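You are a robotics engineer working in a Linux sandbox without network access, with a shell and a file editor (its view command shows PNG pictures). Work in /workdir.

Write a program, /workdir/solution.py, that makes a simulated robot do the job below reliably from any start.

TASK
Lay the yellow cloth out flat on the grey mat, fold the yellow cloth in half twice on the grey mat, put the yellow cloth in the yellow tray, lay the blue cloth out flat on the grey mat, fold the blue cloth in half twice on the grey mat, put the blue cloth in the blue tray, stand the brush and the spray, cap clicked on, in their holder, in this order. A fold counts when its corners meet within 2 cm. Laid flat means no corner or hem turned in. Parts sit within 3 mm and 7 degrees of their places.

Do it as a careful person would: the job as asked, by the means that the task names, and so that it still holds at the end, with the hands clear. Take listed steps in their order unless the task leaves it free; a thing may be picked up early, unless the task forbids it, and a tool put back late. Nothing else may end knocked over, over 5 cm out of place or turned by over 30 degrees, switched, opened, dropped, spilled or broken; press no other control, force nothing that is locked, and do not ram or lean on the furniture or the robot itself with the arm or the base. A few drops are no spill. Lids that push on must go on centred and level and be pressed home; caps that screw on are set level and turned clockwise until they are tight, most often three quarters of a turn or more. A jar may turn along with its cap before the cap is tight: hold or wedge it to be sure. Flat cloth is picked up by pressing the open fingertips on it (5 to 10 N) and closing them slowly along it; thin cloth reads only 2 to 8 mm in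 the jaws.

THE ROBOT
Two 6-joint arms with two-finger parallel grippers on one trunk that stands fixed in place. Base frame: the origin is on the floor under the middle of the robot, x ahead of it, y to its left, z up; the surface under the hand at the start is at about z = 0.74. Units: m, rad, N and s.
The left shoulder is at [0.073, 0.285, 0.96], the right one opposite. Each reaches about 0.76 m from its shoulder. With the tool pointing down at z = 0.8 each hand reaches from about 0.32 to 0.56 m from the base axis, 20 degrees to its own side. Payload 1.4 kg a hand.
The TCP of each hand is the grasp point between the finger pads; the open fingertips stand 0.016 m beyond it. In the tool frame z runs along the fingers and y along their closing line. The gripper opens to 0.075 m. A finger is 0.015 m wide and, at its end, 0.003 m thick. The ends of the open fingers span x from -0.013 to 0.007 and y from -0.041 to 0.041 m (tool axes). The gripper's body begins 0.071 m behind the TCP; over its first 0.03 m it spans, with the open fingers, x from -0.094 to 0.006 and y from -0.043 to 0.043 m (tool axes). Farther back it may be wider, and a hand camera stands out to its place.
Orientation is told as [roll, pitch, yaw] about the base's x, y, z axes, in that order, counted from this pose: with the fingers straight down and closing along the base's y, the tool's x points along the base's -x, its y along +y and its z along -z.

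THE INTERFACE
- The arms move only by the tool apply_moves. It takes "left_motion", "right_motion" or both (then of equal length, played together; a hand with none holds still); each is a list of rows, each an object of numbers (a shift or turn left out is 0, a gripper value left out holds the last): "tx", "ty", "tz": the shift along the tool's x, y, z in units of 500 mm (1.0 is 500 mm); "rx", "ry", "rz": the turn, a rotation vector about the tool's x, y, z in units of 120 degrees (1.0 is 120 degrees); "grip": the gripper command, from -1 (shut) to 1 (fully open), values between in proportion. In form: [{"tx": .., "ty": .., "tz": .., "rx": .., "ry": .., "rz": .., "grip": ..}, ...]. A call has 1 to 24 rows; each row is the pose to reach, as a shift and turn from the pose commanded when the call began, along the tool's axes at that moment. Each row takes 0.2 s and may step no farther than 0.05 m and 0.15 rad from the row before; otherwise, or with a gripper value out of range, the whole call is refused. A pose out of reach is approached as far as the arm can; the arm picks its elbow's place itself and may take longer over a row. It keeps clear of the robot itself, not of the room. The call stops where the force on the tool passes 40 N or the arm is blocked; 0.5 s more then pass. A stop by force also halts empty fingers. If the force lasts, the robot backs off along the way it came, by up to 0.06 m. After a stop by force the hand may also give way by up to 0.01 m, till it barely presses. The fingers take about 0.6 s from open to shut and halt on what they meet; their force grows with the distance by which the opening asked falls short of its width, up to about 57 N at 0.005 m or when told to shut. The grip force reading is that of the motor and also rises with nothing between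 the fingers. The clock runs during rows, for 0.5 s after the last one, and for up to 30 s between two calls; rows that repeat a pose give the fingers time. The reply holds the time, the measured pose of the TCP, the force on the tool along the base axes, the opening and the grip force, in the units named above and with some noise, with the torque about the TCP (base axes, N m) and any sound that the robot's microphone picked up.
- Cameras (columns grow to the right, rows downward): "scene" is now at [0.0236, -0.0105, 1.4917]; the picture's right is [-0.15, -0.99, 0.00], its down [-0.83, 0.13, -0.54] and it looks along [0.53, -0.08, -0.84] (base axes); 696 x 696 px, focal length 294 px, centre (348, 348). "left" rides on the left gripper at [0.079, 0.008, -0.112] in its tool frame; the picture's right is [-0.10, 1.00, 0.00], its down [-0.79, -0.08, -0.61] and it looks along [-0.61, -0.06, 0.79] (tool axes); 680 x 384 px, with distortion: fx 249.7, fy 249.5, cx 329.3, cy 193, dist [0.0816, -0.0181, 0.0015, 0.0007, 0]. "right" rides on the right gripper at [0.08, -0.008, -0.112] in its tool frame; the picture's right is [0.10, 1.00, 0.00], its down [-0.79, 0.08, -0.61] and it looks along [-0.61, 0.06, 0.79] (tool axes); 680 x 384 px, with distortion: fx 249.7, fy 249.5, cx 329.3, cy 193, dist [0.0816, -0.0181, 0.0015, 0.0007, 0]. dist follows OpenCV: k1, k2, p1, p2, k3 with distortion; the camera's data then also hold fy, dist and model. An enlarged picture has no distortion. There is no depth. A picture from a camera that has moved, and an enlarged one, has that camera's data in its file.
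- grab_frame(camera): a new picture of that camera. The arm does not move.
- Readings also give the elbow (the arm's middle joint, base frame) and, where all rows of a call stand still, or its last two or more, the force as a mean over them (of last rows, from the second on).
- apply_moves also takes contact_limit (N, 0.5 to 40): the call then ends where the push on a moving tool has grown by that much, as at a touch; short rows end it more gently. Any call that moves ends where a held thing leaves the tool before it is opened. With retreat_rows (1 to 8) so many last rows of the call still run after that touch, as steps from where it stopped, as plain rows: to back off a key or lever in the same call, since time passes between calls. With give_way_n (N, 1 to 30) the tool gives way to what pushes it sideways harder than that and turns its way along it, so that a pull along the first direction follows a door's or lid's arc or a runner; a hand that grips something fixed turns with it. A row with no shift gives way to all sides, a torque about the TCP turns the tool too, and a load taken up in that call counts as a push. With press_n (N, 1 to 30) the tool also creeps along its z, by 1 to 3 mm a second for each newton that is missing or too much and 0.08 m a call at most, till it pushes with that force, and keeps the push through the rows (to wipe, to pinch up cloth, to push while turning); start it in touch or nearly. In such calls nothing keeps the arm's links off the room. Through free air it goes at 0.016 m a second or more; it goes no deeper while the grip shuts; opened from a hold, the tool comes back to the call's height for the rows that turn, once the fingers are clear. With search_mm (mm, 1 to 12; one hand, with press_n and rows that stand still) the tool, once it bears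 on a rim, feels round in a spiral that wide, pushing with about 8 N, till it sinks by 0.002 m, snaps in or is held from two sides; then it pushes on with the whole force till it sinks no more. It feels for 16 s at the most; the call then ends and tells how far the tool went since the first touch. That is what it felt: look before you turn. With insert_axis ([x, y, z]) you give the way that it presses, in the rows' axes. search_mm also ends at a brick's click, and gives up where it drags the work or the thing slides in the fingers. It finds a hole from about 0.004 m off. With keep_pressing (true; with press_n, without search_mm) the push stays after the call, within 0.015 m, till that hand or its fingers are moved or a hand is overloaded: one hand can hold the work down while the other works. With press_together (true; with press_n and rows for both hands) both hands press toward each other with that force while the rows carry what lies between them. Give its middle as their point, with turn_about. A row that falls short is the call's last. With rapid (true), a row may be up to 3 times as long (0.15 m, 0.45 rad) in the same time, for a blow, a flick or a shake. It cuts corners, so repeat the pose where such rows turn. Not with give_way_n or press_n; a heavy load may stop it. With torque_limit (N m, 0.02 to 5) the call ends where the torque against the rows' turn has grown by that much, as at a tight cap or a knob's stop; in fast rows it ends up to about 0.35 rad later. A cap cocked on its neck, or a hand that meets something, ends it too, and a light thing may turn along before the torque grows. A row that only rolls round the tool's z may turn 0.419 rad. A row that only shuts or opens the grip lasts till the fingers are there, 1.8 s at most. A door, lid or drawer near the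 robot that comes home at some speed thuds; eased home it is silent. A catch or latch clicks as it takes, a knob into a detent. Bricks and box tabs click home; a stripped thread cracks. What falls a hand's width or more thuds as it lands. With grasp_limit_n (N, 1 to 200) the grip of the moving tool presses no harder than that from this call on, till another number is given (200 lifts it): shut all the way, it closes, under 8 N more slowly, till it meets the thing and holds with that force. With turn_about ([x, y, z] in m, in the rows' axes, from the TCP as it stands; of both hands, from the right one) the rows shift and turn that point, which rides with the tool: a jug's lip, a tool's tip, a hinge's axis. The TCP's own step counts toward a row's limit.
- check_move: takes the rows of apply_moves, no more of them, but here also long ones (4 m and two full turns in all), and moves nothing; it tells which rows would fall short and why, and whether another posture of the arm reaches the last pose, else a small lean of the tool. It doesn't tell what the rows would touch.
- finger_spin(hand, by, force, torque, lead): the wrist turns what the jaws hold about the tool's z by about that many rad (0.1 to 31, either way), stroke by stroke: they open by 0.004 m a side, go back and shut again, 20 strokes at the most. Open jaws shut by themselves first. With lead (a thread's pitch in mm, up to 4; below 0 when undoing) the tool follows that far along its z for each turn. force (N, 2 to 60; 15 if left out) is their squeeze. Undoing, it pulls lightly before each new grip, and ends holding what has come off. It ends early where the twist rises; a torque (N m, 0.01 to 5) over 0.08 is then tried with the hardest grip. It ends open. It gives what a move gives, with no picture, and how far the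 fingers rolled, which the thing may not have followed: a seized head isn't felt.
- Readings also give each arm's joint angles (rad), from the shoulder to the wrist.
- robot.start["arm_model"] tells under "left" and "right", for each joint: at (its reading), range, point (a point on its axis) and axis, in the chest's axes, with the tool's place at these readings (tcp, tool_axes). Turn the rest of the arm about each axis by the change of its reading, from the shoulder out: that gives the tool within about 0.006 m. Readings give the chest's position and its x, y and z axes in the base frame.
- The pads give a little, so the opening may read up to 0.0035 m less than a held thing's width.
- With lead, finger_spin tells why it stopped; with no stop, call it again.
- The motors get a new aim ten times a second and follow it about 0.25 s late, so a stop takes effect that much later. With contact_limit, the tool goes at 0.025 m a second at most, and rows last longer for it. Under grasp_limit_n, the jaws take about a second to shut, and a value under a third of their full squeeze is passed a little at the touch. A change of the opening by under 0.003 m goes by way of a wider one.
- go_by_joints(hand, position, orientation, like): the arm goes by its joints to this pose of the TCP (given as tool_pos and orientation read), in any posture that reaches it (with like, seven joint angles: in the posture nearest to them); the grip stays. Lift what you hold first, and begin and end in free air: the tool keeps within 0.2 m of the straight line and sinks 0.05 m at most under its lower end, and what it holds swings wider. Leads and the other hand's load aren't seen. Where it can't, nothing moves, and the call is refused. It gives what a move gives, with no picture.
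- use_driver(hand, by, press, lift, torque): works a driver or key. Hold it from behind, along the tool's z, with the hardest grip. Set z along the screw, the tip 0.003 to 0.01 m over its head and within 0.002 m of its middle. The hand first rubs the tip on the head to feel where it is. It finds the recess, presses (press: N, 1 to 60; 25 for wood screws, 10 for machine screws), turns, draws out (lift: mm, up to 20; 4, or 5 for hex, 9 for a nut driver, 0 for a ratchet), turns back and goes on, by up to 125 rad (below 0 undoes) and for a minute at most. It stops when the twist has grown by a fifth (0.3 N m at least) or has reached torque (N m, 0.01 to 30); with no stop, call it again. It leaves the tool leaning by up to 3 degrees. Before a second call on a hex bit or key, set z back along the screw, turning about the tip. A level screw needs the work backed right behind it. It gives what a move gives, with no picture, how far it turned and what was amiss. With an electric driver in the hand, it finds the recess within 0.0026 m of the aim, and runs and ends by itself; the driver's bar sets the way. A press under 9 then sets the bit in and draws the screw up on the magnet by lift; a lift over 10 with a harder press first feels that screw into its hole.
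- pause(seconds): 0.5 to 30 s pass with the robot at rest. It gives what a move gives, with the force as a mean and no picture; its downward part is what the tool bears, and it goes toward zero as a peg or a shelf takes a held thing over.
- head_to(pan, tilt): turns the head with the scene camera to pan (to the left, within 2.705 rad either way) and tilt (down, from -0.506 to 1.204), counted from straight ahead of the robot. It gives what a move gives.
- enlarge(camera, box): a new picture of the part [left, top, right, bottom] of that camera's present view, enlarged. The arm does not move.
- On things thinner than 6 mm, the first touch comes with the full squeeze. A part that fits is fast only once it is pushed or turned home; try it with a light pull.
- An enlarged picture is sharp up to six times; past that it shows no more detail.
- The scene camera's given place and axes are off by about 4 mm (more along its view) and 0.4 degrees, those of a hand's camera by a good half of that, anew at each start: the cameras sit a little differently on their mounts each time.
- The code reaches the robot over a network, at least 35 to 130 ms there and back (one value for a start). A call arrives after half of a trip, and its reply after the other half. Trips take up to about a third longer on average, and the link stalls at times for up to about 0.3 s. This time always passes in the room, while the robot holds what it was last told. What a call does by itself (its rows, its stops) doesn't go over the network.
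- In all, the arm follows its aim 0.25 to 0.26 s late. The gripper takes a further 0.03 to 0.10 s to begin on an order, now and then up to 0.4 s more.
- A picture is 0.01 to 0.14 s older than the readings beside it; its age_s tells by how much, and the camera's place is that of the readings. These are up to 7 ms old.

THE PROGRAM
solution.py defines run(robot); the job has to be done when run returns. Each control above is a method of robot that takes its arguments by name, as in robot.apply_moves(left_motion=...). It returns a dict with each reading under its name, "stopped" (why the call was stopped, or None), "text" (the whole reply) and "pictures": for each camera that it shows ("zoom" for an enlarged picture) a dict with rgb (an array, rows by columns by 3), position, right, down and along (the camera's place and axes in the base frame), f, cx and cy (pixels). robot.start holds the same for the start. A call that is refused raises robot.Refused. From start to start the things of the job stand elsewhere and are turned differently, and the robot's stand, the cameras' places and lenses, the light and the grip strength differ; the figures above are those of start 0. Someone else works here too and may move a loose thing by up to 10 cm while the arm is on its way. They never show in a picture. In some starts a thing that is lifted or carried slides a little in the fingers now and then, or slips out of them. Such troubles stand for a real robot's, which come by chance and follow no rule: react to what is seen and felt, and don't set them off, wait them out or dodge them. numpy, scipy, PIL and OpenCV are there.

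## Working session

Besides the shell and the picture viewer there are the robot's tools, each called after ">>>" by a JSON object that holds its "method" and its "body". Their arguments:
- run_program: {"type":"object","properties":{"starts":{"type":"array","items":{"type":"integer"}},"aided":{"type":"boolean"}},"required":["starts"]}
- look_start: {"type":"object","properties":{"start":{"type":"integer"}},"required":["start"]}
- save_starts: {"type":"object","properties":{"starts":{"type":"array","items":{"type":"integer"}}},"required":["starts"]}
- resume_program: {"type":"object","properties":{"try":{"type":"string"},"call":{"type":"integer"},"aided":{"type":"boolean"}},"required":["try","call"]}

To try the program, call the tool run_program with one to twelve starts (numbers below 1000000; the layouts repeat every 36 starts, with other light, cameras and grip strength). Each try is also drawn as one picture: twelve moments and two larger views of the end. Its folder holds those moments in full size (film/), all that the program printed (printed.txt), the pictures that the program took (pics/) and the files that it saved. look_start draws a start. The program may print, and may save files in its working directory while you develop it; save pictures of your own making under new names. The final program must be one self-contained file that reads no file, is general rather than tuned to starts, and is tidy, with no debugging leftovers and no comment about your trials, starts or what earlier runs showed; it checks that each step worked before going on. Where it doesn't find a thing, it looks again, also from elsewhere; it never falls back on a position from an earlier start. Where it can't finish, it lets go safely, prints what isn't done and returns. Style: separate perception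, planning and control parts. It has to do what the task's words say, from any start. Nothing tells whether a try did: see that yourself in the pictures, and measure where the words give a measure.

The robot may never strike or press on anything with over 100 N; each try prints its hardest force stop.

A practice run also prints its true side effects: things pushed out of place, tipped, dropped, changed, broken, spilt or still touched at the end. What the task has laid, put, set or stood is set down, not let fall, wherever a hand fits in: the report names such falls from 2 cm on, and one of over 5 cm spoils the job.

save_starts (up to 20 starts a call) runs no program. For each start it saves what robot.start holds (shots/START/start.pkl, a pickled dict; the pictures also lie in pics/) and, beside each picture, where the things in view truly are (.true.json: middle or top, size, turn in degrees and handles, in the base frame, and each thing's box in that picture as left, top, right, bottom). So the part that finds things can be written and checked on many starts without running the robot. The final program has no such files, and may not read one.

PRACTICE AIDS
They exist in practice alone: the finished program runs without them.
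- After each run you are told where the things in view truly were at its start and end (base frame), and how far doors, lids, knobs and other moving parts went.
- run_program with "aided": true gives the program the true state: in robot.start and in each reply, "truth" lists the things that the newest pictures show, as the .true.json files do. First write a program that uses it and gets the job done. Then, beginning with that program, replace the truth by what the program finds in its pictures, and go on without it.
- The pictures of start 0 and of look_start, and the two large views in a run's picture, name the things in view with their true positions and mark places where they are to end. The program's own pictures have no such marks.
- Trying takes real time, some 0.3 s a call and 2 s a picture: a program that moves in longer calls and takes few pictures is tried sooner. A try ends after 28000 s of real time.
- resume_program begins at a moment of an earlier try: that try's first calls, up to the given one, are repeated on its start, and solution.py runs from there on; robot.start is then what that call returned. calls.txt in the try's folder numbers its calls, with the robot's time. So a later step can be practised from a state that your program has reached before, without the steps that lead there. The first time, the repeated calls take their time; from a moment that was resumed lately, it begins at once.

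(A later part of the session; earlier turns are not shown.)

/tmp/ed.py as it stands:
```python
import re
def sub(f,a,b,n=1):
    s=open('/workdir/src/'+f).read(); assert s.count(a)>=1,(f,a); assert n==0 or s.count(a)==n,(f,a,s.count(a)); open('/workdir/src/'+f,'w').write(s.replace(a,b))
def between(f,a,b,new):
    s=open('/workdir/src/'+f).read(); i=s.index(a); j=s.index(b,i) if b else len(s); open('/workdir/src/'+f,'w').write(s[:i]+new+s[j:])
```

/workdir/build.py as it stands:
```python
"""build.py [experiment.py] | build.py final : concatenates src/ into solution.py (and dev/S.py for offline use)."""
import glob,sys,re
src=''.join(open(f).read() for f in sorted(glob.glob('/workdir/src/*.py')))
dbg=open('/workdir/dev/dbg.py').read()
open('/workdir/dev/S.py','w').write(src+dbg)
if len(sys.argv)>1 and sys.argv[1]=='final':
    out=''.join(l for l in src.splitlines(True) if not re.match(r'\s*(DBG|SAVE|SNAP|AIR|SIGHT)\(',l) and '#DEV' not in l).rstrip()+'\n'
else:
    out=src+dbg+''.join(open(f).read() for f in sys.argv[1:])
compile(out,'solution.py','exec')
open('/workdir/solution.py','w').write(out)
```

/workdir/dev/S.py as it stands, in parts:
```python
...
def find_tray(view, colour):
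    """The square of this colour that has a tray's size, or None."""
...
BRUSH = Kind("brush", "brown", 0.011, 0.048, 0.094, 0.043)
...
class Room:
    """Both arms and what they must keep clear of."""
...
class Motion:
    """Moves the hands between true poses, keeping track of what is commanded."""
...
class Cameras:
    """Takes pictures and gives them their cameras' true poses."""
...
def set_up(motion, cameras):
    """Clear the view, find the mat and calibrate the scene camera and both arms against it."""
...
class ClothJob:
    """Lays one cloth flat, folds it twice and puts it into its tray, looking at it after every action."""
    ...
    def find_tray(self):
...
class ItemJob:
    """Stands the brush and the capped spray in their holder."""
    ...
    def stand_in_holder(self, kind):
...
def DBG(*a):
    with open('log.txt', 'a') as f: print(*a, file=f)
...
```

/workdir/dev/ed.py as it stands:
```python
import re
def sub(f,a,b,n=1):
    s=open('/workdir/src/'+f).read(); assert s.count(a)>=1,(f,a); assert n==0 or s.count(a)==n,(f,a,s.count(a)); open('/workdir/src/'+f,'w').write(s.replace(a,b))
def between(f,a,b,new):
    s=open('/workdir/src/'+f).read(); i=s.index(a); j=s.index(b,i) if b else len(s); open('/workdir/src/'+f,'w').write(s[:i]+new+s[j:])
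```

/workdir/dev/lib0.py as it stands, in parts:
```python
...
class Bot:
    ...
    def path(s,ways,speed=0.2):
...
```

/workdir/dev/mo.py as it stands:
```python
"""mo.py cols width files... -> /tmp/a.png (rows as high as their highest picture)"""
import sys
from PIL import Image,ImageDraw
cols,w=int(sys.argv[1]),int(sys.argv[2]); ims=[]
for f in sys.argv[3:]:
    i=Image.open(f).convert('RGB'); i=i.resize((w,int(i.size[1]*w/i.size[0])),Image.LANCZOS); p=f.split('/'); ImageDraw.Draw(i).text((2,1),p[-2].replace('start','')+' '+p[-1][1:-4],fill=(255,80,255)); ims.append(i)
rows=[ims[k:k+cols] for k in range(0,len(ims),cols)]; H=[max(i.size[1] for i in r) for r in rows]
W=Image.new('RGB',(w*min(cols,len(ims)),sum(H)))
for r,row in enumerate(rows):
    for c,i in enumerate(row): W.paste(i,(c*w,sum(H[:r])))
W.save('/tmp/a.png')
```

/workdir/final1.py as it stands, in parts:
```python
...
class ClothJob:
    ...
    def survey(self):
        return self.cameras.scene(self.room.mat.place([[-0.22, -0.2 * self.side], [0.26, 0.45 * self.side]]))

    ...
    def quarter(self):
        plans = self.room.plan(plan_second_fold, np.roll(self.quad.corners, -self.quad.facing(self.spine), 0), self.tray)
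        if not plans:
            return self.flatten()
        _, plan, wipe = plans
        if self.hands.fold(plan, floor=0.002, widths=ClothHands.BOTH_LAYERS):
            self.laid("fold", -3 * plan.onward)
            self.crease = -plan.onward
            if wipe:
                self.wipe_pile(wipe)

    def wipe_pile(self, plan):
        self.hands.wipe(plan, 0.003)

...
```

```bash
cd /workdir && python3 - <<'E'
import sys; sys.path.insert(0,'dev')
from ed import *
sub('80_clothjob.py','''            if wipe:
                self.wipe_pile(wipe)''','''            if wipe:
                self.overview = self.survey()
                self.wipe_pile(wipe)''')
E
grep -n "#DEV" src/*.py | grep -v "self.last" | cut -c1-170; python3 build.py final && python3 -c "import solution" && cp solution.py final1.py
```

```text
src/50_control.py:263:        if via is None: DBG(' APPROACH no way')  #DEV
src/50_control.py:268:        if any(norm(self.motion.pose(hand).tip - pose.tip) > 0.02 for hand, pose in poses.items()): DBG(' APPROACH off', [((self.motion.pose(hand).t
src/75_itemhand.py:30:        SIGHT(self, view, body, seen)  #DEV
src/75_itemhand.py:59:        SIGHT(self, view, body, None if foot is None else replace(body, foot=foot), 'held')  #DEV
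src/75_itemhand.py:91:            AFTER_DOWN(self, held, find_place)  #DEV
src/80_clothjob.py:70:        if has_moved(self.overview, now, self.colour): DBG(' DISTURBED'); SAVE('before', self.overview); SAVE('moved', now)  #DEV
src/80_clothjob.py:284:            self.look()  #DEV
src/80_clothjob.py:318:            DEV_HOOK(self)  #DEV
```

>>> {"method": "run_program", "body": {"starts": [1000,1001,1002,1003,1004,1005,1006,1007,1008,1009]}}

```text
start 1000: the program ran to its end; ended at 3739 s after 2749 calls; force stops 2, the hardest at 40 N; side effects: none; picture: runs/085_start1000/film.png
truly, at the start (base frame, m): yellow cloth middle [0.342, 0.416, 0.755]; grey mat top [0.433, 0.11, 0.74], turned -90.0 degrees; yellow tray top [0.573, 0.382, 0.744], turned -90.0 degrees; blue cloth middle [0.37, -0.199, 0.756]; blue tray top [0.573, -0.162, 0.744], turned -90.0 degrees; screen spray middle [0.311, -0.298, 0.786], turned -110.0 degrees; dust brush middle [0.296, -0.386, 0.787], turned 180.0 degrees; spray cap middle [0.317, -0.214, 0.754], turned 37.0 degrees; parcel box right front ear middle [0.297, -0.601, 0.741], turned to -0.0 degrees (shut 90.0, open 0.0); parcel box inner wall middle [0.418, -0.548, 0.741], turned to -0.0 degrees (shut 90.0, open 0.0); parcel box wall top middle [0.418, -0.575, 0.741], turned to -0.0 degrees (shut 90.0, open 0.0); mended phone middle [0.468, -0.465, 0.748], turned -174.0 degrees; parcel box front wall middle [0.418, -0.603, 0.741], turned to -0.0 degrees (shut 90.0, open 0.0); parcel box right side middle [0.297, -0.693, 0.741], turned to 0.0 degrees (shut 90.0, open 0.0); parcel box middle [0.418, -0.693, 0.741], turned -180.0 degrees; parcel box left front ear middle [0.539, -0.601, 0.741], turned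 to -0.0 degrees (shut 90.0, open 0.0)
truly, at the end (base frame, m): yellow cloth middle [0.585, 0.397, 0.75]; grey mat top [0.433, 0.11, 0.74], turned -90.0 degrees; yellow tray top [0.574, 0.399, 0.744], turned -96.0 degrees; blue cloth middle [0.566, -0.177, 0.748]; blue tray top [0.573, -0.164, 0.744], turned -89.0 degrees; screen spray middle [0.429, -0.331, 0.79], turned -114.0 degrees; dust brush middle [0.477, -0.331, 0.791], turned -147.0 degrees; spray cap middle [0.429, -0.331, 0.827], turned 15.0 degrees; mended phone middle [0.468, -0.465, 0.748], turned -174.0 degrees
truly, parts that move: parcel box right front ear turns from 90 (shut) to 0 (open) degrees: -0 at the start, -0 to -0 on the way, -0 at the end; parcel box inner wall turns from 90 (shut) to 0 (open) degrees: -0 at the start, -0 to -0 on the way, -0 at the end; parcel box wall top turns from 90 (shut) to 0 (open) degrees: -0 at the start, -0 to -0 on the way, -0 at the end; parcel box front wall turns from 90 (shut) to 0 (open) degrees: -0 at the start, -0 to -0 on the way, -0 at the end; parcel box right side turns from 90 (shut) to 0 (open) degrees: 0 at the start, 0 to 0 on the way, 0 at the end; parcel box left front ear turns from 90 (shut) to 0 (open) degrees: -0 at the start, -0 to -0 on the way, -0 at the end; parcel box left side turns from 90 (shut) to 0 (open) degrees: 0 at the start, 0 to 0 on the way, 0 at the end
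Done: lay flat, fold twice and stow the yellow cloth
Done: lay flat, fold twice and stow the blue cloth
Done: stand the brush in the holder
Done: click the cap on the spray
Done: stand the spray in the holder

start 1001: the program ran to its end; ended at 1352 s after 1000 calls; force stops 0; side effects: none; picture: runs/085_start1001/film.png
truly, at the start (base frame, m): yellow cloth middle [0.41, 0.301, 0.754]; grey mat top [0.483, 0.01, 0.74], turned -90.0 degrees; yellow tray top [0.623, 0.282, 0.744], turned -90.0 degrees; blue cloth middle [0.45, -0.291, 0.752]; blue tray top [0.623, -0.262, 0.744], turned -90.0 degrees; screen spray middle [0.391, -0.38, 0.786], turned 99.0 degrees; dust brush middle [0.305, -0.552, 0.787], turned 32.0 degrees; spray cap middle [0.409, -0.55, 0.754], turned -85.0 degrees; parcel box right front ear middle [0.347, -0.701, 0.741], turned to -0.0 degrees (shut 90.0, open 0.0); parcel box inner wall middle [0.468, -0.648, 0.741], turned to -0.0 degrees (shut 90.0, open 0.0); mended phone middle [0.518, -0.565, 0.748], turned -174.0 degrees; parcel box wall top middle [0.468, -0.675, 0.741], turned to -0.0 degrees (shut 90.0, open 0.0); parcel box right side middle [0.347, -0.793, 0.741], turned to 0.0 degrees (shut 90.0, open 0.0); parcel box front wall middle [0.468, -0.703, 0.741], turned to -0.0 degrees (shut 90.0, open 0.0)
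truly, at the end (base frame, m): yellow cloth middle [0.618, 0.277, 0.747]; grey mat top [0.483, 0.01, 0.74], turned -90.0 degrees; yellow tray top [0.624, 0.283, 0.744], turned -90.0 degrees; blue cloth middle [0.61, -0.271, 0.748]; blue tray top [0.623, -0.262, 0.744], turned -90.0 degrees; screen spray middle [0.478, -0.431, 0.79], turned 96.0 degrees; dust brush middle [0.526, -0.43, 0.791], turned 28.0 degrees; spray cap middle [0.478, -0.431, 0.827], turned -79.0 degrees
truly, parts that move: parcel box right front ear turns from 90 (shut) to 0 (open) degrees: -0 at the start, -0 to -0 on the way, -0 at the end; parcel box inner wall turns from 90 (shut) to 0 (open) degrees: -0 at the start, -0 to -0 on the way, -0 at the end; parcel box wall top turns from 90 (shut) to 0 (open) degrees: -0 at the start, -0 to -0 on the way, -0 at the end; parcel box right side turns from 90 (shut) to 0 (open) degrees: 0 at the start, 0 to 0 on the way, 0 at the end; parcel box front wall turns from 90 (shut) to 0 (open) degrees: -0 at the start, -0 to -0 on the way, -0 at the end; parcel box left front ear turns from 90 (shut) to 0 (open) degrees: -0 at the start, -0 to -0 on the way, -0 at the end; parcel box left side turns from 90 (shut) to 0 (open) degrees: 0 at the start, 0 to 0 on the way, 0 at the end
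Done: lay flat, fold twice and stow the yellow cloth
Done: lay flat, fold twice and stow the blue cloth
Done: stand the brush in the holder
Done: click the cap on the spray
Done: stand the spray in the holder

start 1002: the program ran to its end; ended at 995 s after 703 calls; force stops 0; side effects: none; picture: runs/085_start1002/film.png
truly, at the start (base frame, m): yellow cloth middle [0.335, 0.317, 0.754]; grey mat top [0.433, 0.01, 0.74], turned -90.0 degrees; yellow tray top [0.573, 0.282, 0.744], turned -90.0 degrees; blue cloth middle [0.4, -0.291, 0.752]; blue tray top [0.573, -0.262, 0.744], turned -90.0 degrees; screen spray middle [0.335, -0.52, 0.786], turned -145.0 degrees; dust brush middle [0.412, -0.391, 0.787], turned 94.0 degrees; spray cap middle [0.336, -0.46, 0.754], turned -121.0 degrees; parcel box right front ear middle [0.297, -0.701, 0.741], turned to -0.0 degrees (shut 90.0, open 0.0); parcel box inner wall middle [0.418, -0.648, 0.741], turned to -0.0 degrees (shut 90.0, open 0.0); mended phone middle [0.468, -0.565, 0.748], turned -174.0 degrees; parcel box wall top middle [0.418, -0.675, 0.741], turned to -0.0 degrees (shut 90.0, open 0.0); parcel box front wall middle [0.418, -0.703, 0.741], turned to -0.0 degrees (shut 90.0, open 0.0); parcel box right side middle [0.297, -0.793, 0.741], turned to 0.0 degrees (shut 90.0, open 0.0); yellow tray middle [0.573, 0.282, 0.75], turned -90.0 degrees; parcel box middle [0.418, -0.793, 0.741], turned -180.0 degrees
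truly, at the end (base frame, m): yellow cloth middle [0.569, 0.283, 0.747]; grey mat top [0.433, 0.01, 0.74], turned -90.0 degrees; yellow tray top [0.573, 0.282, 0.744], turned -90.0 degrees; blue cloth middle [0.573, -0.256, 0.747]; blue tray top [0.573, -0.262, 0.744], turned -90.0 degrees; screen spray middle [0.429, -0.431, 0.79], turned -126.0 degrees; dust brush middle [0.476, -0.43, 0.791], turned 91.0 degrees; spray cap middle [0.429, -0.431, 0.827], turned -95.0 degrees
truly, parts that move: parcel box right front ear turns from 90 (shut) to 0 (open) degrees: -0 at the start, -0 to -0 on the way, -0 at the end; parcel box inner wall turns from 90 (shut) to 0 (open) degrees: -0 at the start, -0 to -0 on the way, -0 at the end; parcel box wall top turns from 90 (shut) to 0 (open) degrees: -0 at the start, -0 to -0 on the way, -0 at the end; parcel box front wall turns from 90 (shut) to 0 (open) degrees: -0 at the start, -0 to -0 on the way, -0 at the end; parcel box right side turns from 90 (shut) to 0 (open) degrees: 0 at the start, 0 to 0 on the way, 0 at the end; parcel box left front ear turns from 90 (shut) to 0 (open) degrees: -0 at the start, -0 to -0 on the way, -0 at the end; parcel box left side turns from 90 (shut) to 0 (open) degrees: 0 at the start, 0 to 0 on the way, 0 at the end
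Done: lay flat, fold twice and stow the yellow cloth
Done: lay flat, fold twice and stow the blue cloth
Done: stand the brush in the holder
Done: click the cap on the spray
Done: stand the spray in the holder

start 1003: the program ran to its end; ended at 1622 s after 1162 calls; force stops 0; side effects: none; picture: runs/085_start1003/film.png
truly, at the start (base frame, m): yellow cloth middle [0.403, 0.427, 0.752]; grey mat top [0.483, 0.16, 0.74], turned -90.0 degrees; yellow tray top [0.623, 0.432, 0.744], turned -90.0 degrees; blue cloth middle [0.409, -0.154, 0.756]; blue tray top [0.623, -0.112, 0.744], turned -90.0 degrees; screen spray middle [0.39, -0.304, 0.786], turned 123.0 degrees; dust brush middle [0.332, -0.339, 0.787], turned -149.0 degrees; spray cap middle [0.379, -0.418, 0.754], turned -40.0 degrees; blue tray middle [0.623, -0.112, 0.75], turned -90.0 degrees; mended phone middle [0.518, -0.415, 0.748], turned -174.0 degrees
truly, at the end (base frame, m): yellow cloth middle [0.633, 0.436, 0.749]; grey mat top [0.483, 0.16, 0.74], turned -90.0 degrees; yellow tray top [0.623, 0.432, 0.744], turned -90.0 degrees; blue cloth middle [0.63, -0.111, 0.747]; blue tray top [0.623, -0.112, 0.744], turned -90.0 degrees; screen spray middle [0.48, -0.281, 0.79], turned 127.0 degrees; dust brush middle [0.528, -0.28, 0.791], turned -156.0 degrees; spray cap middle [0.48, -0.281, 0.827], turned -36.0 degrees; mended phone middle [0.518, -0.415, 0.748], turned -174.0 degrees
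truly, parts that move: parcel box inner wall turns from 90 (shut) to 0 (open) degrees: -0 at the start, -0 to -0 on the way, -0 at the end; parcel box wall top turns from 90 (shut) to 0 (open) degrees: -0 at the start, -0 to -0 on the way, -0 at the end; parcel box front wall turns from 90 (shut) to 0 (open) degrees: -0 at the start, -0 to -0 on the way, -0 at the end; parcel box right front ear turns from 90 (shut) to 0 (open) degrees: -0 at the start, -0 to -0 on the way, -0 at the end; parcel box left front ear turns from 90 (shut) to 0 (open) degrees: -0 at the start, -0 to -0 on the way, -0 at the end; parcel box right side turns from 90 (shut) to 0 (open) degrees: 0 at the start, 0 to 0 on the way, 0 at the end; parcel box left side turns from 90 (shut) to 0 (open) degrees: 0 at the start, 0 to 0 on the way, 0 at the end
Done: lay flat, fold twice and stow the yellow cloth
Done: lay flat, fold twice and stow the blue cloth
Done: stand the brush in the holder
Done: click the cap on the spray
Done: stand the spray in the holder

start 1004: the program ran to its end; ended at 2119 s after 1556 calls; force stops 0; side effects: none; picture: runs/085_start1004/film.png
truly, at the start (base frame, m): yellow cloth middle [0.34, 0.223, 0.754]; grey mat top [0.433, 0.01, 0.74], turned -90.0 degrees; yellow tray top [0.573, 0.282, 0.744], turned -90.0 degrees; blue cloth middle [0.356, -0.299, 0.756]; blue tray top [0.573, -0.262, 0.744], turned -90.0 degrees; screen spray middle [0.278, -0.471, 0.786], turned -101.0 degrees; dust brush middle [0.353, -0.389, 0.787], turned -68.0 degrees; spray cap middle [0.279, -0.333, 0.754], turned -87.0 degrees; parcel box right front ear middle [0.297, -0.701, 0.741], turned to -0.0 degrees (shut 90.0, open 0.0); parcel box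 inner wall middle [0.418, -0.648, 0.741], turned to -0.0 degrees (shut 90.0, open 0.0); mended phone middle [0.468, -0.565, 0.748], turned -174.0 degrees; parcel box wall top middle [0.418, -0.675, 0.741], turned to -0.0 degrees (shut 90.0, open 0.0); parcel box front wall middle [0.418, -0.703, 0.741], turned to -0.0 degrees (shut 90.0, open 0.0); parcel box right side middle [0.297, -0.793, 0.741], turned to 0.0 degrees (shut 90.0, open 0.0); parcel box middle [0.418, -0.793, 0.741], turned -180.0 degrees; parcel box left front ear middle [0.539, -0.701, 0.741], turned to -0.0 degrees (shut 90.0, open 0.0)
truly, at the end (base frame, m): yellow cloth middle [0.575, 0.277, 0.747]; grey mat top [0.433, 0.01, 0.74], turned -90.0 degrees; yellow tray top [0.573, 0.282, 0.744], turned -90.0 degrees; blue cloth middle [0.57, -0.258, 0.748]; blue tray top [0.573, -0.262, 0.744], turned -90.0 degrees; screen spray middle [0.428, -0.43, 0.79], turned -31.0 degrees; dust brush middle [0.477, -0.43, 0.791], turned -68.0 degrees; spray cap middle [0.428, -0.43, 0.827], turned -13.0 degrees
truly, parts that move: parcel box right front ear turns from 90 (shut) to 0 (open) degrees: -0 at the start, -0 to -0 on the way, -0 at the end; parcel box inner wall turns from 90 (shut) to 0 (open) degrees: -0 at the start, -0 to -0 on the way, -0 at the end; parcel box wall top turns from 90 (shut) to 0 (open) degrees: -0 at the start, -0 to -0 on the way, -0 at the end; parcel box front wall turns from 90 (shut) to 0 (open) degrees: -0 at the start, -0 to -0 on the way, -0 at the end; parcel box right side turns from 90 (shut) to 0 (open) degrees: 0 at the start, 0 to 0 on the way, 0 at the end; parcel box left front ear turns from 90 (shut) to 0 (open) degrees: -0 at the start, -0 to -0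 on the way, -0 at the end; parcel box left side turns from 90 (shut) to 0 (open) degrees: 0 at the start, 0 to 0 on the way, 0 at the end
Done: lay flat, fold twice and stow the yellow cloth
Done: lay flat, fold twice and stow the blue cloth
Done: stand the brush in the holder
Done: click the cap on the spray
Done: stand the spray in the holder

start 1005: the program ran to its end; ended at 5718 s after 3987 calls; force stops 0; side effects: none; picture: runs/085_start1005/film.png
truly, at the start (base frame, m): yellow cloth middle [0.454, 0.218, 0.754]; grey mat top [0.533, 0.01, 0.74], turned -90.0 degrees; yellow tray top [0.673, 0.282, 0.744], turned -90.0 degrees; blue cloth middle [0.446, -0.249, 0.755]; blue tray top [0.673, -0.262, 0.744], turned -90.0 degrees; screen spray middle [0.406, -0.541, 0.786], turned 23.0 degrees; dust brush middle [0.404, -0.405, 0.787], turned -143.0 degrees; spray cap middle [0.45, -0.46, 0.754], turned 66.0 degrees; parcel box right front ear middle [0.397, -0.701, 0.741], turned to -0.0 degrees (shut 90.0, open 0.0); parcel box inner wall middle [0.518, -0.648, 0.741], turned to -0.0 degrees (shut 90.0, open 0.0); parcel box right side middle [0.397, -0.793, 0.741], turned to 0.0 degrees (shut 90.0, open 0.0); parcel box wall top middle [0.518, -0.675, 0.741], turned to -0.0 degrees (shut 90.0, open 0.0); mended phone middle [0.568, -0.565, 0.748], turned -174.0 degrees; parcel box front wall middle [0.518, -0.703, 0.741], turned to -0.0 degrees (shut 90.0, open 0.0)
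truly, at the end (base frame, m): yellow cloth middle [0.676, 0.285, 0.748]; grey mat top [0.533, 0.01, 0.74], turned -90.0 degrees; yellow tray top [0.673, 0.282, 0.744], turned -90.0 degrees; blue cloth middle [0.478, 0.002, 0.742]; blue tray top [0.673, -0.262, 0.744], turned -90.0 degrees; screen spray middle [0.406, -0.541, 0.786], turned 23.0 degrees; dust brush middle [0.404, -0.405, 0.787], turned -143.0 degrees; spray cap middle [0.45, -0.46, 0.754], turned 66.0 degrees
truly, parts that move: parcel box right front ear turns from 90 (shut) to 0 (open) degrees: -0 at the start, -0 to -0 on the way, -0 at the end; parcel box inner wall turns from 90 (shut) to 0 (open) degrees: -0 at the start, -0 to -0 on the way, -0 at the end; parcel box right side turns from 90 (shut) to 0 (open) degrees: 0 at the start, 0 to 0 on the way, 0 at the end; parcel box wall top turns from 90 (shut) to 0 (open) degrees: -0 at the start, -0 to -0 on the way, -0 at the end; parcel box front wall turns from 90 (shut) to 0 (open) degrees: -0 at the start, -0 to -0 on the way, -0 at the end
Done: lay flat, fold twice and stow the yellow cloth
Stopped: the blue cloth is not laid flat.
Not done: lay flat, fold twice and stow the blue cloth; stand the brush in the holder; click the cap on the spray; stand the spray in the holder

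start 1006: the program ran to its end; ended at 885 s after 664 calls; force stops 0; side effects: none; picture: runs/085_start1006/film.png
truly, at the start (base frame, m): yellow cloth middle [0.411, 0.396, 0.755]; grey mat top [0.483, 0.06, 0.74], turned -90.0 degrees; yellow tray top [0.623, 0.332, 0.744], turned -90.0 degrees; blue cloth middle [0.45, -0.241, 0.752]; blue tray top [0.623, -0.212, 0.744], turned -90.0 degrees; screen spray middle [0.328, -0.252, 0.786], turned -96.0 degrees; dust brush middle [0.427, -0.382, 0.787], turned -99.0 degrees; spray cap middle [0.378, -0.341, 0.754], turned -165.0 degrees; blue tray middle [0.623, -0.212, 0.75], turned -90.0 degrees; mended phone middle [0.518, -0.515, 0.748], turned -174.0 degrees; yellow tray middle [0.623, 0.332, 0.75], turned -90.0 degrees
truly, at the end (base frame, m): yellow cloth middle [0.631, 0.33, 0.748]; grey mat top [0.483, 0.06, 0.74], turned -90.0 degrees; yellow tray top [0.623, 0.332, 0.744], turned -90.0 degrees; blue cloth middle [0.629, -0.201, 0.748]; blue tray top [0.623, -0.212, 0.744], turned -90.0 degrees; screen spray middle [0.479, -0.38, 0.79], turned -99.0 degrees; dust brush middle [0.528, -0.38, 0.791], turned -97.0 degrees; spray cap middle [0.479, -0.38, 0.827], turned -180.0 degrees
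truly, parts that move: parcel box inner wall turns from 90 (shut) to 0 (open) degrees: -0 at the start, -0 to -0 on the way, -0 at the end; parcel box wall top turns from 90 (shut) to 0 (open) degrees: -0 at the start, -0 to -0 on the way, -0 at the end; parcel box front wall turns from 90 (shut) to 0 (open) degrees: -0 at the start, -0 to -0 on the way, -0 at the end; parcel box left front ear turns from 90 (shut) to 0 (open) degrees: -0 at the start, -0 to -0 on the way, -0 at the end; parcel box right front ear turns from 90 (shut) to 0 (open) degrees: -0 at the start, -0 to -0 on the way, -0 at the end; parcel box left side turns from 90 (shut) to 0 (open) degrees: 0 at the start, 0 to 0 on the way, 0 at the end; parcel box right side turns from 90 (shut) to 0 (open) degrees: 0 at the start, 0 to 0 on the way, 0 at the end
Done: lay flat, fold twice and stow the yellow cloth
Done: lay flat, fold twice and stow the blue cloth
Done: stand the brush in the holder
Done: click the cap on the spray
Done: stand the spray in the holder

start 1007: the program ran to its end; ended at 899 s after 666 calls; force stops 0; side effects: none; picture: runs/085_start1007/film.png
truly, at the start (base frame, m): yellow cloth middle [0.366, 0.385, 0.753]; grey mat top [0.433, 0.11, 0.74], turned -90.0 degrees; yellow tray top [0.573, 0.382, 0.744], turned -90.0 degrees; blue cloth middle [0.369, -0.186, 0.754]; blue tray top [0.573, -0.162, 0.744], turned -90.0 degrees; screen spray middle [0.336, -0.431, 0.786], turned -112.0 degrees; dust brush middle [0.26, -0.215, 0.787], turned 71.0 degrees; spray cap middle [0.258, -0.374, 0.754], turned 170.0 degrees; parcel box right front ear middle [0.297, -0.601, 0.741], turned to -0.0 degrees (shut 90.0, open 0.0); parcel box inner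 wall middle [0.418, -0.548, 0.741], turned to -0.0 degrees (shut 90.0, open 0.0); parcel box wall top middle [0.418, -0.575, 0.741], turned to -0.0 degrees (shut 90.0, open 0.0); parcel box front wall middle [0.418, -0.603, 0.741], turned to -0.0 degrees (shut 90.0, open 0.0); mended phone middle [0.468, -0.465, 0.748], turned -174.0 degrees; parcel box right side middle [0.297, -0.693, 0.741], turned to 0.0 degrees (shut 90.0, open 0.0); parcel box middle [0.418, -0.693, 0.741], turned -180.0 degrees; parcel box right back ear middle [0.298, -0.784, 0.741], turned to 0.0 degrees (shut 90.0, open 0.0)
truly, at the end (base frame, m): yellow cloth middle [0.569, 0.381, 0.747]; grey mat top [0.433, 0.11, 0.74], turned -90.0 degrees; yellow tray top [0.573, 0.382, 0.744], turned -90.0 degrees; blue cloth middle [0.561, -0.174, 0.748]; blue tray top [0.573, -0.162, 0.744], turned -90.0 degrees; screen spray middle [0.336, -0.431, 0.786], turned -112.0 degrees; dust brush middle [0.26, -0.215, 0.787], turned 71.0 degrees; spray cap middle [0.258, -0.374, 0.754], turned 170.0 degrees; mended phone middle [0.468, -0.465, 0.748], turned -174.0 degrees
truly, parts that move: parcel box right front ear turns from 90 (shut) to 0 (open) degrees: -0 at the start, -0 to -0 on the way, -0 at the end; parcel box inner wall turns from 90 (shut) to 0 (open) degrees: -0 at the start, -0 to -0 on the way, -0 at the end; parcel box wall top turns from 90 (shut) to 0 (open) degrees: -0 at the start, -0 to -0 on the way, -0 at the end; parcel box front wall turns from 90 (shut) to 0 (open) degrees: -0 at the start, -0 to -0 on the way, -0 at the end; parcel box right side turns from 90 (shut) to 0 (open) degrees: 0 at the start, 0 to 0 on the way, 0 at the end; parcel box right back ear turns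 from 90 (shut) to 0 (open) degrees: 0 at the start, 0 to 0 on the way, 0 at the end; parcel box left front ear turns from 90 (shut) to 0 (open) degrees: -0 at the start, -0 to -0 on the way, -0 at the end
Done: lay flat, fold twice and stow the yellow cloth
Done: lay flat, fold twice and stow the blue cloth
Stopped: the brush does not stand in the holder.
Not done: stand the brush in the holder; click the cap on the spray; stand the spray in the holder

start 1008: the program ran to its end; ended at 692 s after 531 calls; force stops 0; side effects: none; picture: runs/085_start1008/film.png
truly, at the start (base frame, m): yellow cloth middle [0.34, 0.263, 0.753]; grey mat top [0.433, 0.01, 0.74], turned -90.0 degrees; yellow tray top [0.573, 0.282, 0.744], turned -90.0 degrees; blue cloth middle [0.4, -0.291, 0.752]; blue tray top [0.573, -0.262, 0.744], turned -90.0 degrees; screen spray middle [0.371, -0.538, 0.786], turned -27.0 degrees; dust brush middle [0.495, -0.501, 0.787], turned 123.0 degrees; spray cap middle [0.325, -0.314, 0.754], turned 64.0 degrees; parcel box right front ear middle [0.297, -0.701, 0.741], turned to -0.0 degrees (shut 90.0, open 0.0); parcel box inner wall middle [0.418, -0.648, 0.741], turned to -0.0 degrees (shut 90.0, open 0.0); parcel box wall top middle [0.418, -0.675, 0.741], turned to -0.0 degrees (shut 90.0, open 0.0); mended phone middle [0.468, -0.565, 0.748], turned -174.0 degrees; parcel box front wall middle [0.418, -0.703, 0.741], turned to -0.0 degrees (shut 90.0, open 0.0); parcel box right side middle [0.297, -0.793, 0.741], turned to 0.0 degrees (shut 90.0, open 0.0); parcel box middle [0.418, -0.793, 0.741], turned -180.0 degrees; parcel box right back ear middle [0.298, -0.884, 0.741], turned to 0.0 degrees (shut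 90.0, open 0.0)
truly, at the end (base frame, m): yellow cloth middle [0.572, 0.28, 0.747]; grey mat top [0.433, 0.01, 0.74], turned -90.0 degrees; yellow tray top [0.573, 0.282, 0.744], turned -90.0 degrees; blue cloth middle [0.556, -0.278, 0.748]; blue tray top [0.573, -0.262, 0.744], turned -90.0 degrees; screen spray middle [0.429, -0.429, 0.79], turned 9.0 degrees; dust brush middle [0.477, -0.429, 0.791], turned 148.0 degrees; spray cap middle [0.429, -0.429, 0.827], turned 100.0 degrees
truly, parts that move: parcel box right front ear turns from 90 (shut) to 0 (open) degrees: -0 at the start, -0 to -0 on the way, -0 at the end; parcel box inner wall turns from 90 (shut) to 0 (open) degrees: -0 at the start, -0 to -0 on the way, -0 at the end; parcel box wall top turns from 90 (shut) to 0 (open) degrees: -0 at the start, -0 to -0 on the way, -0 at the end; parcel box front wall turns from 90 (shut) to 0 (open) degrees: -0 at the start, -0 to -0 on the way, -0 at the end; parcel box right side turns from 90 (shut) to 0 (open) degrees: 0 at the start, 0 to 0 on the way, 0 at the end; parcel box right back ear turns from 90 (shut) to 0 (open) degrees: 0 at the start, 0 to 0 on the way, 0 at the end; parcel box left front ear turns from 90 (shut) to 0 (open) degrees: -0 at the start, -0 to -0 on the way, -0 at the end; parcel box left side turns from 90 (shut) to 0 (open) degrees: 0 at the start, 0 to 0 on the way, 0 at the end
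Done: lay flat, fold twice and stow the yellow cloth
Done: lay flat, fold twice and stow the blue cloth
Done: stand the brush in the holder
Done: click the cap on the spray
Done: stand the spray in the holder

start 1009: the program ran to its end; ended at 2348 s after 1716 calls; force stops 1, the hardest at 40 N; side effects: none; picture: runs/085_start1009/film.png
truly, at the start (base frame, m): yellow cloth middle [0.356, 0.372, 0.754]; grey mat top [0.433, 0.11, 0.74], turned -90.0 degrees; yellow tray top [0.573, 0.382, 0.744], turned -90.0 degrees; blue cloth middle [0.362, -0.206, 0.753]; blue tray top [0.573, -0.162, 0.744], turned -90.0 degrees; screen spray middle [0.288, -0.233, 0.786], turned -154.0 degrees; dust brush middle [0.314, -0.306, 0.787], turned 88.0 degrees; spray cap middle [0.364, -0.388, 0.754], turned 134.0 degrees; blue tray middle [0.573, -0.162, 0.75], turned -90.0 degrees; mended phone middle [0.468, -0.465, 0.748], turned -174.0 degrees
truly, at the end (base frame, m): yellow cloth middle [0.569, 0.387, 0.749]; grey mat top [0.433, 0.11, 0.74], turned -90.0 degrees; yellow tray top [0.573, 0.382, 0.744], turned -90.0 degrees; blue cloth middle [0.573, -0.161, 0.749]; blue tray top [0.573, -0.162, 0.744], turned -90.0 degrees; screen spray middle [0.429, -0.331, 0.79], turned 167.0 degrees; dust brush middle [0.476, -0.33, 0.791], turned 102.0 degrees; spray cap middle [0.429, -0.331, 0.827], turned 94.0 degrees; mended phone middle [0.468, -0.465, 0.748], turned -174.0 degrees
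truly, parts that move: parcel box inner wall turns from 90 (shut) to 0 (open) degrees: -0 at the start, -0 to -0 on the way, -0 at the end; parcel box wall top turns from 90 (shut) to 0 (open) degrees: -0 at the start, -0 to -0 on the way, -0 at the end; parcel box front wall turns from 90 (shut) to 0 (open) degrees: -0 at the start, -0 to -0 on the way, -0 at the end; parcel box right front ear turns from 90 (shut) to 0 (open) degrees: -0 at the start, -0 to -0 on the way, -0 at the end; parcel box left front ear turns from 90 (shut) to 0 (open) degrees: -0 at the start, -0 to -0 on the way, -0 at the end; parcel box right side turns from 90 (shut) to 0 (open) degrees: 0 at the start, 0 to 0 on the way, 0 at the end; parcel box left side turns from 90 (shut) to 0 (open) degrees: 0 at the start, 0 to 0 on the way, 0 at the end
Done: lay flat, fold twice and stow the yellow cloth
Done: lay flat, fold twice and stow the blue cloth
Done: stand the brush in the holder
Done: click the cap on the spray
Done: stand the spray in the holder
```

```bash
cd /workdir; tail -75 runs/085_start1007/calls.txt | cut -c1-150 | head -42 | tr '\n' ';'; echo; ls runs/085_start1007/pics | tail -12 | tr '\n' ' '; ls runs/085_start1005/pics | wc -l; ls runs/085_start1005/pics | sort -n | tail -4; sed -n 1,100p src/75_itemhand.py; sed -n 255,270p src/50_control.py
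```

```text
592 797.9 s apply_moves;593 798.6 s apply_moves;594 799.4 s apply_moves;595 800.5 s apply_moves;596 802.9 s apply_moves;597 803.7 s apply_moves;598 807.7 s apply_moves;599 808.4 s apply_moves;600 814.4 s apply_moves;601 815.4 s apply_moves;602 816.6 s apply_moves;603 817.7 s apply_moves;604 820.1 s apply_moves;605 820.1 s grab_frame;606 820.2 s enlarge;607 822.8 s apply_moves;608 822.9 s enlarge;609 823.9 s apply_moves;610 824.7 s apply_moves;611 825.9 s apply_moves;612 828.1 s apply_moves;613 829.0 s apply_moves;614 831.6 s apply_moves;615 831.7 s grab_frame;616 831.8 s enlarge;617 831.9 s enlarge;618 832.1 s enlarge;619 836.2 s apply_moves;620 836.2 s enlarge;621 837.3 s apply_moves;622 838.0 s apply_moves;623 838.8 s apply_moves;624 840.2 s apply_moves;625 842.5 s apply_moves;626 843.3 s apply_moves;627 848.7 s apply_moves;628 850.6 s apply_moves;629 851.4 s apply_moves;630 852.4 s apply_moves;631 853.5 s apply_moves;632 856.7 s apply_moves;633 856.8 s grab_frame;
712_right.json 712_right.png 713_zoom.json 713_zoom.png 715_zoom.json 715_zoom.png 717_right.json 717_right.png 718_zoom.json 718_zoom.png 720_zoom.json 720_zoom.png 2266
4071_zoom.json
4071_zoom.png
4072_zoom.json
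4072_zoom.png
# ----------------------------------------------------------------------------
# Control: taking and setting down round things
# ----------------------------------------------------------------------------

class ItemHand(Hands):
    """Works with one hand, and takes the last millimetres from that hand's camera."""

    NUDGES = (0, 0, 1, -1, 2, -2, 0, 3, -3)  # along the camera's view, in which it is the least sure
    HOVER, RUN_UP = 0.004, 0.014

    def pose(self):
        return self.motion.pose(ITEM_HAND)

    def move(self, *poses, **options):
        return self.motion.move({ITEM_HAND: poses}, **options)

    def settle(self, pose, reach):
        self.motion.settle({ITEM_HAND: pose}, reach=reach, turn=0.01, tries=2)

    def grips(self, kind):
        return abs(self.motion.width(ITEM_HAND) - 2 * kind.radius) < 0.006

    def sight(self, body, reach=0.022):
        """The thing as the hand's camera sees it near where it is thought to be, or None; and the picture."""
        view = self.cameras.close_up(ITEM_HAND, body.box(0.01))
        level = body.foot[2] - TABLE if body.stands else 0.0
        seen = find_body(view, body.kind, level=level, lying=not body.stands, near=(body.middle, reach), least=0.45)
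        if seen and seen.axis @ body.axis < 0:
            seen = Body(seen.kind, 2 * seen.middle - seen.foot, -seen.axis)
        SIGHT(self, view, body, seen)  #DEV
        return seen, view

    def take(self, body, plan):
        """Grasp the thing. Returns it in the tool's axes, or None with the hand drawn back."""
        opening = 2 * body.kind.radius + JAW_PLAY
        seen = self.approach({ITEM_HAND: plan.before}, {ITEM_HAND: opening}) and (body if plan.blind else self.sight(body)[0])
        if not seen:
            return None
        shift = seen.middle - body.middle
        if not self.move(plan.before.moved(shift), plan.grasp.moved(shift), speed=0.1):
            seen = seen if plan.blind else self.sight(seen, 0.006)[0] or seen
            self.settle(plan.grasp.moved(seen.middle - body.middle), 0.0015)
            held = in_hand(seen, self.pose())
            if norm(held.foot - in_hand(body, plan.grasp).foot) < 0.012:
                self.motion.grip({ITEM_HAND: 2 * body.kind.radius + 0.005})
                self.motion.grip({ITEM_HAND: 0.0}, grasp_limit_n=FREE_GRIP)
            DBG(' took', body.kind.name, (held.foot * 1e3).round(1), held.axis.round(3), STATE(self.motion))
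            if self.grips(body.kind):
                return Body(body.kind, held.foot * [1, 0, 1], unit(held.axis * [1, 0, 1]))
            self.motion.grip({ITEM_HAND: opening})
        self.move(plan.before.moved(shift), speed=0.1)
        return None

    def look_at_held(self, held):
        """The held thing where the camera sees its foot now."""
        body = carried(held, self.pose())
        view = self.cameras.close_up(ITEM_HAND, body.box(0.01))
        foot = fit_ring(view, own_mask(view, body), body.foot, held.kind.radius)
        SIGHT(self, view, body, None if foot is None else replace(body, foot=foot), 'held')  #DEV
        return held if foot is None else in_hand(replace(body, foot=foot), self.pose())

    def lower(self, held, end, depth):
        """Come down to just over a rim that is so high, again and again till the foot is true to this pose, and go on down to it."""
        goal, aim, hover = carried(held, end).foot, np.zeros(3), end.moved((depth + self.HOVER) * UP)
        for _ in range(4):
            self.move(hover.moved(aim + self.RUN_UP * UP), hover.moved(aim), speed=0.05)
            miss = goal - carried(held, self.pose()).foot
            DBG('  hover', (miss * 1e3).round(1), STATE(self.motion))
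            if self.pose().p[2] > hover.p[2] + 0.007:
                return
            if norm(miss[:2]) < 0.0007:
                break
            aim += miss * [0.8, 0.8, 0]
        self.move(self.pose().moved((miss[2] - 0.002) * UP), speed=0.03, leads={ITEM_HAND: self.motion.lead(ITEM_HAND)})
        DBG('  down', ((goal - carried(held, self.pose()).foot) * 1e3).round(1), STATE(self.motion), TRUTH(self, carried(held, self.pose())))

    def set_in(self, held, plan, find_place):
        """Whether the held thing is home on its seat; where it catches, it is lifted and aimed anew."""
        seat, above, snaps = plan.seat, plan.way[-1], self.motion.snaps
        if not seat.is_narrow:
            self.move(placing(held, seat.foot - 0.002 * UP, above.R), speed=0.04)
            return self.grips(held.kind)
        for nudge in self.NUDGES:
            if not self.grips(held.kind):
                return False
            held, place = self.look_at_held(held), find_place()
            if place is None:
                return False
            end = placing(held, place + nudge * seat.play * unit(above.R[:, 0] * [1, 1, 0]), above.R)
            self.lower(held, end, seat.rim - seat.floor)
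            AFTER_DOWN(self, held, find_place)  #DEV
            if self.pose().p[2] - end.p[2] < 0.55 * (seat.rim - seat.floor) and (not seat.force or self.click(seat.force, end, snaps)):
                return self.grips(held.kind)
            self.move(self.pose().moved((seat.entry - seat.rim) * UP / 2), end.moved((seat.entry - seat.floor) * UP), speed=0.06)
        return False

    def click(self, force, end, snaps):
        """Press straight down, harder if need be. Returns whether one more snap is heard, or it stands firm at its end."""
        arm, start, pose = self.motion.arms[ITEM_HAND], self.motion.command[ITEM_HAND], self.pose()
        for push in (force, 1.5 * force):
    """Takes the hands between their parking places and the work."""

    def __init__(self, motion, cameras, room):
        self.motion, self.cameras, self.room = motion, cameras, room

    def approach(self, poses, openings=None):
        """Whether the hands got from their parking places to these poses."""
        via = self.room.way_in(poses)
        if via is None: DBG(' APPROACH no way')  #DEV
        if via is None or self.motion.travel(by_hand(via + [poses]), openings, persist=True):
            return False
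        for hand in poses:
            self.motion.resume_command(hand)
        if any(norm(self.motion.pose(hand).tip - pose.tip) > 0.02 for hand, pose in poses.items()): DBG(' APPROACH off', [((self.motion.pose(hand).tip - pose.tip) * 1e3).round() for hand, pose in poses.items()])  #DEV
        return all(norm(self.motion.pose(hand).tip - pose.tip) < 0.035 for hand, pose in poses.items())
```

```bash
cd /workdir && cat > dev/e45.py <<'E'
def run(robot):
    try:
        m = Motion(robot); c = Cameras(m); room = Room(m.arms, set_up(m, c)); items = ItemJob(m, c, room)
        for colour, side in (("yellow", 1), ("blue", -1)): ClothJob(m, c, room, colour, side).find_tray()
        items.stand_in_holder(BRUSH); print('brush ok')
    except Exception:
        import traceback; DBG(traceback.format_exc()); print(traceback.format_exc()[-300:])
E
python3 dev/mo.py 4 450 $(ls runs/085_start1007/pics/*.png runs/085_start1007/pics/*.jpg 2>/dev/null | sort -t/ -k4 -n | tail -8)
```

```text
(no output)
```

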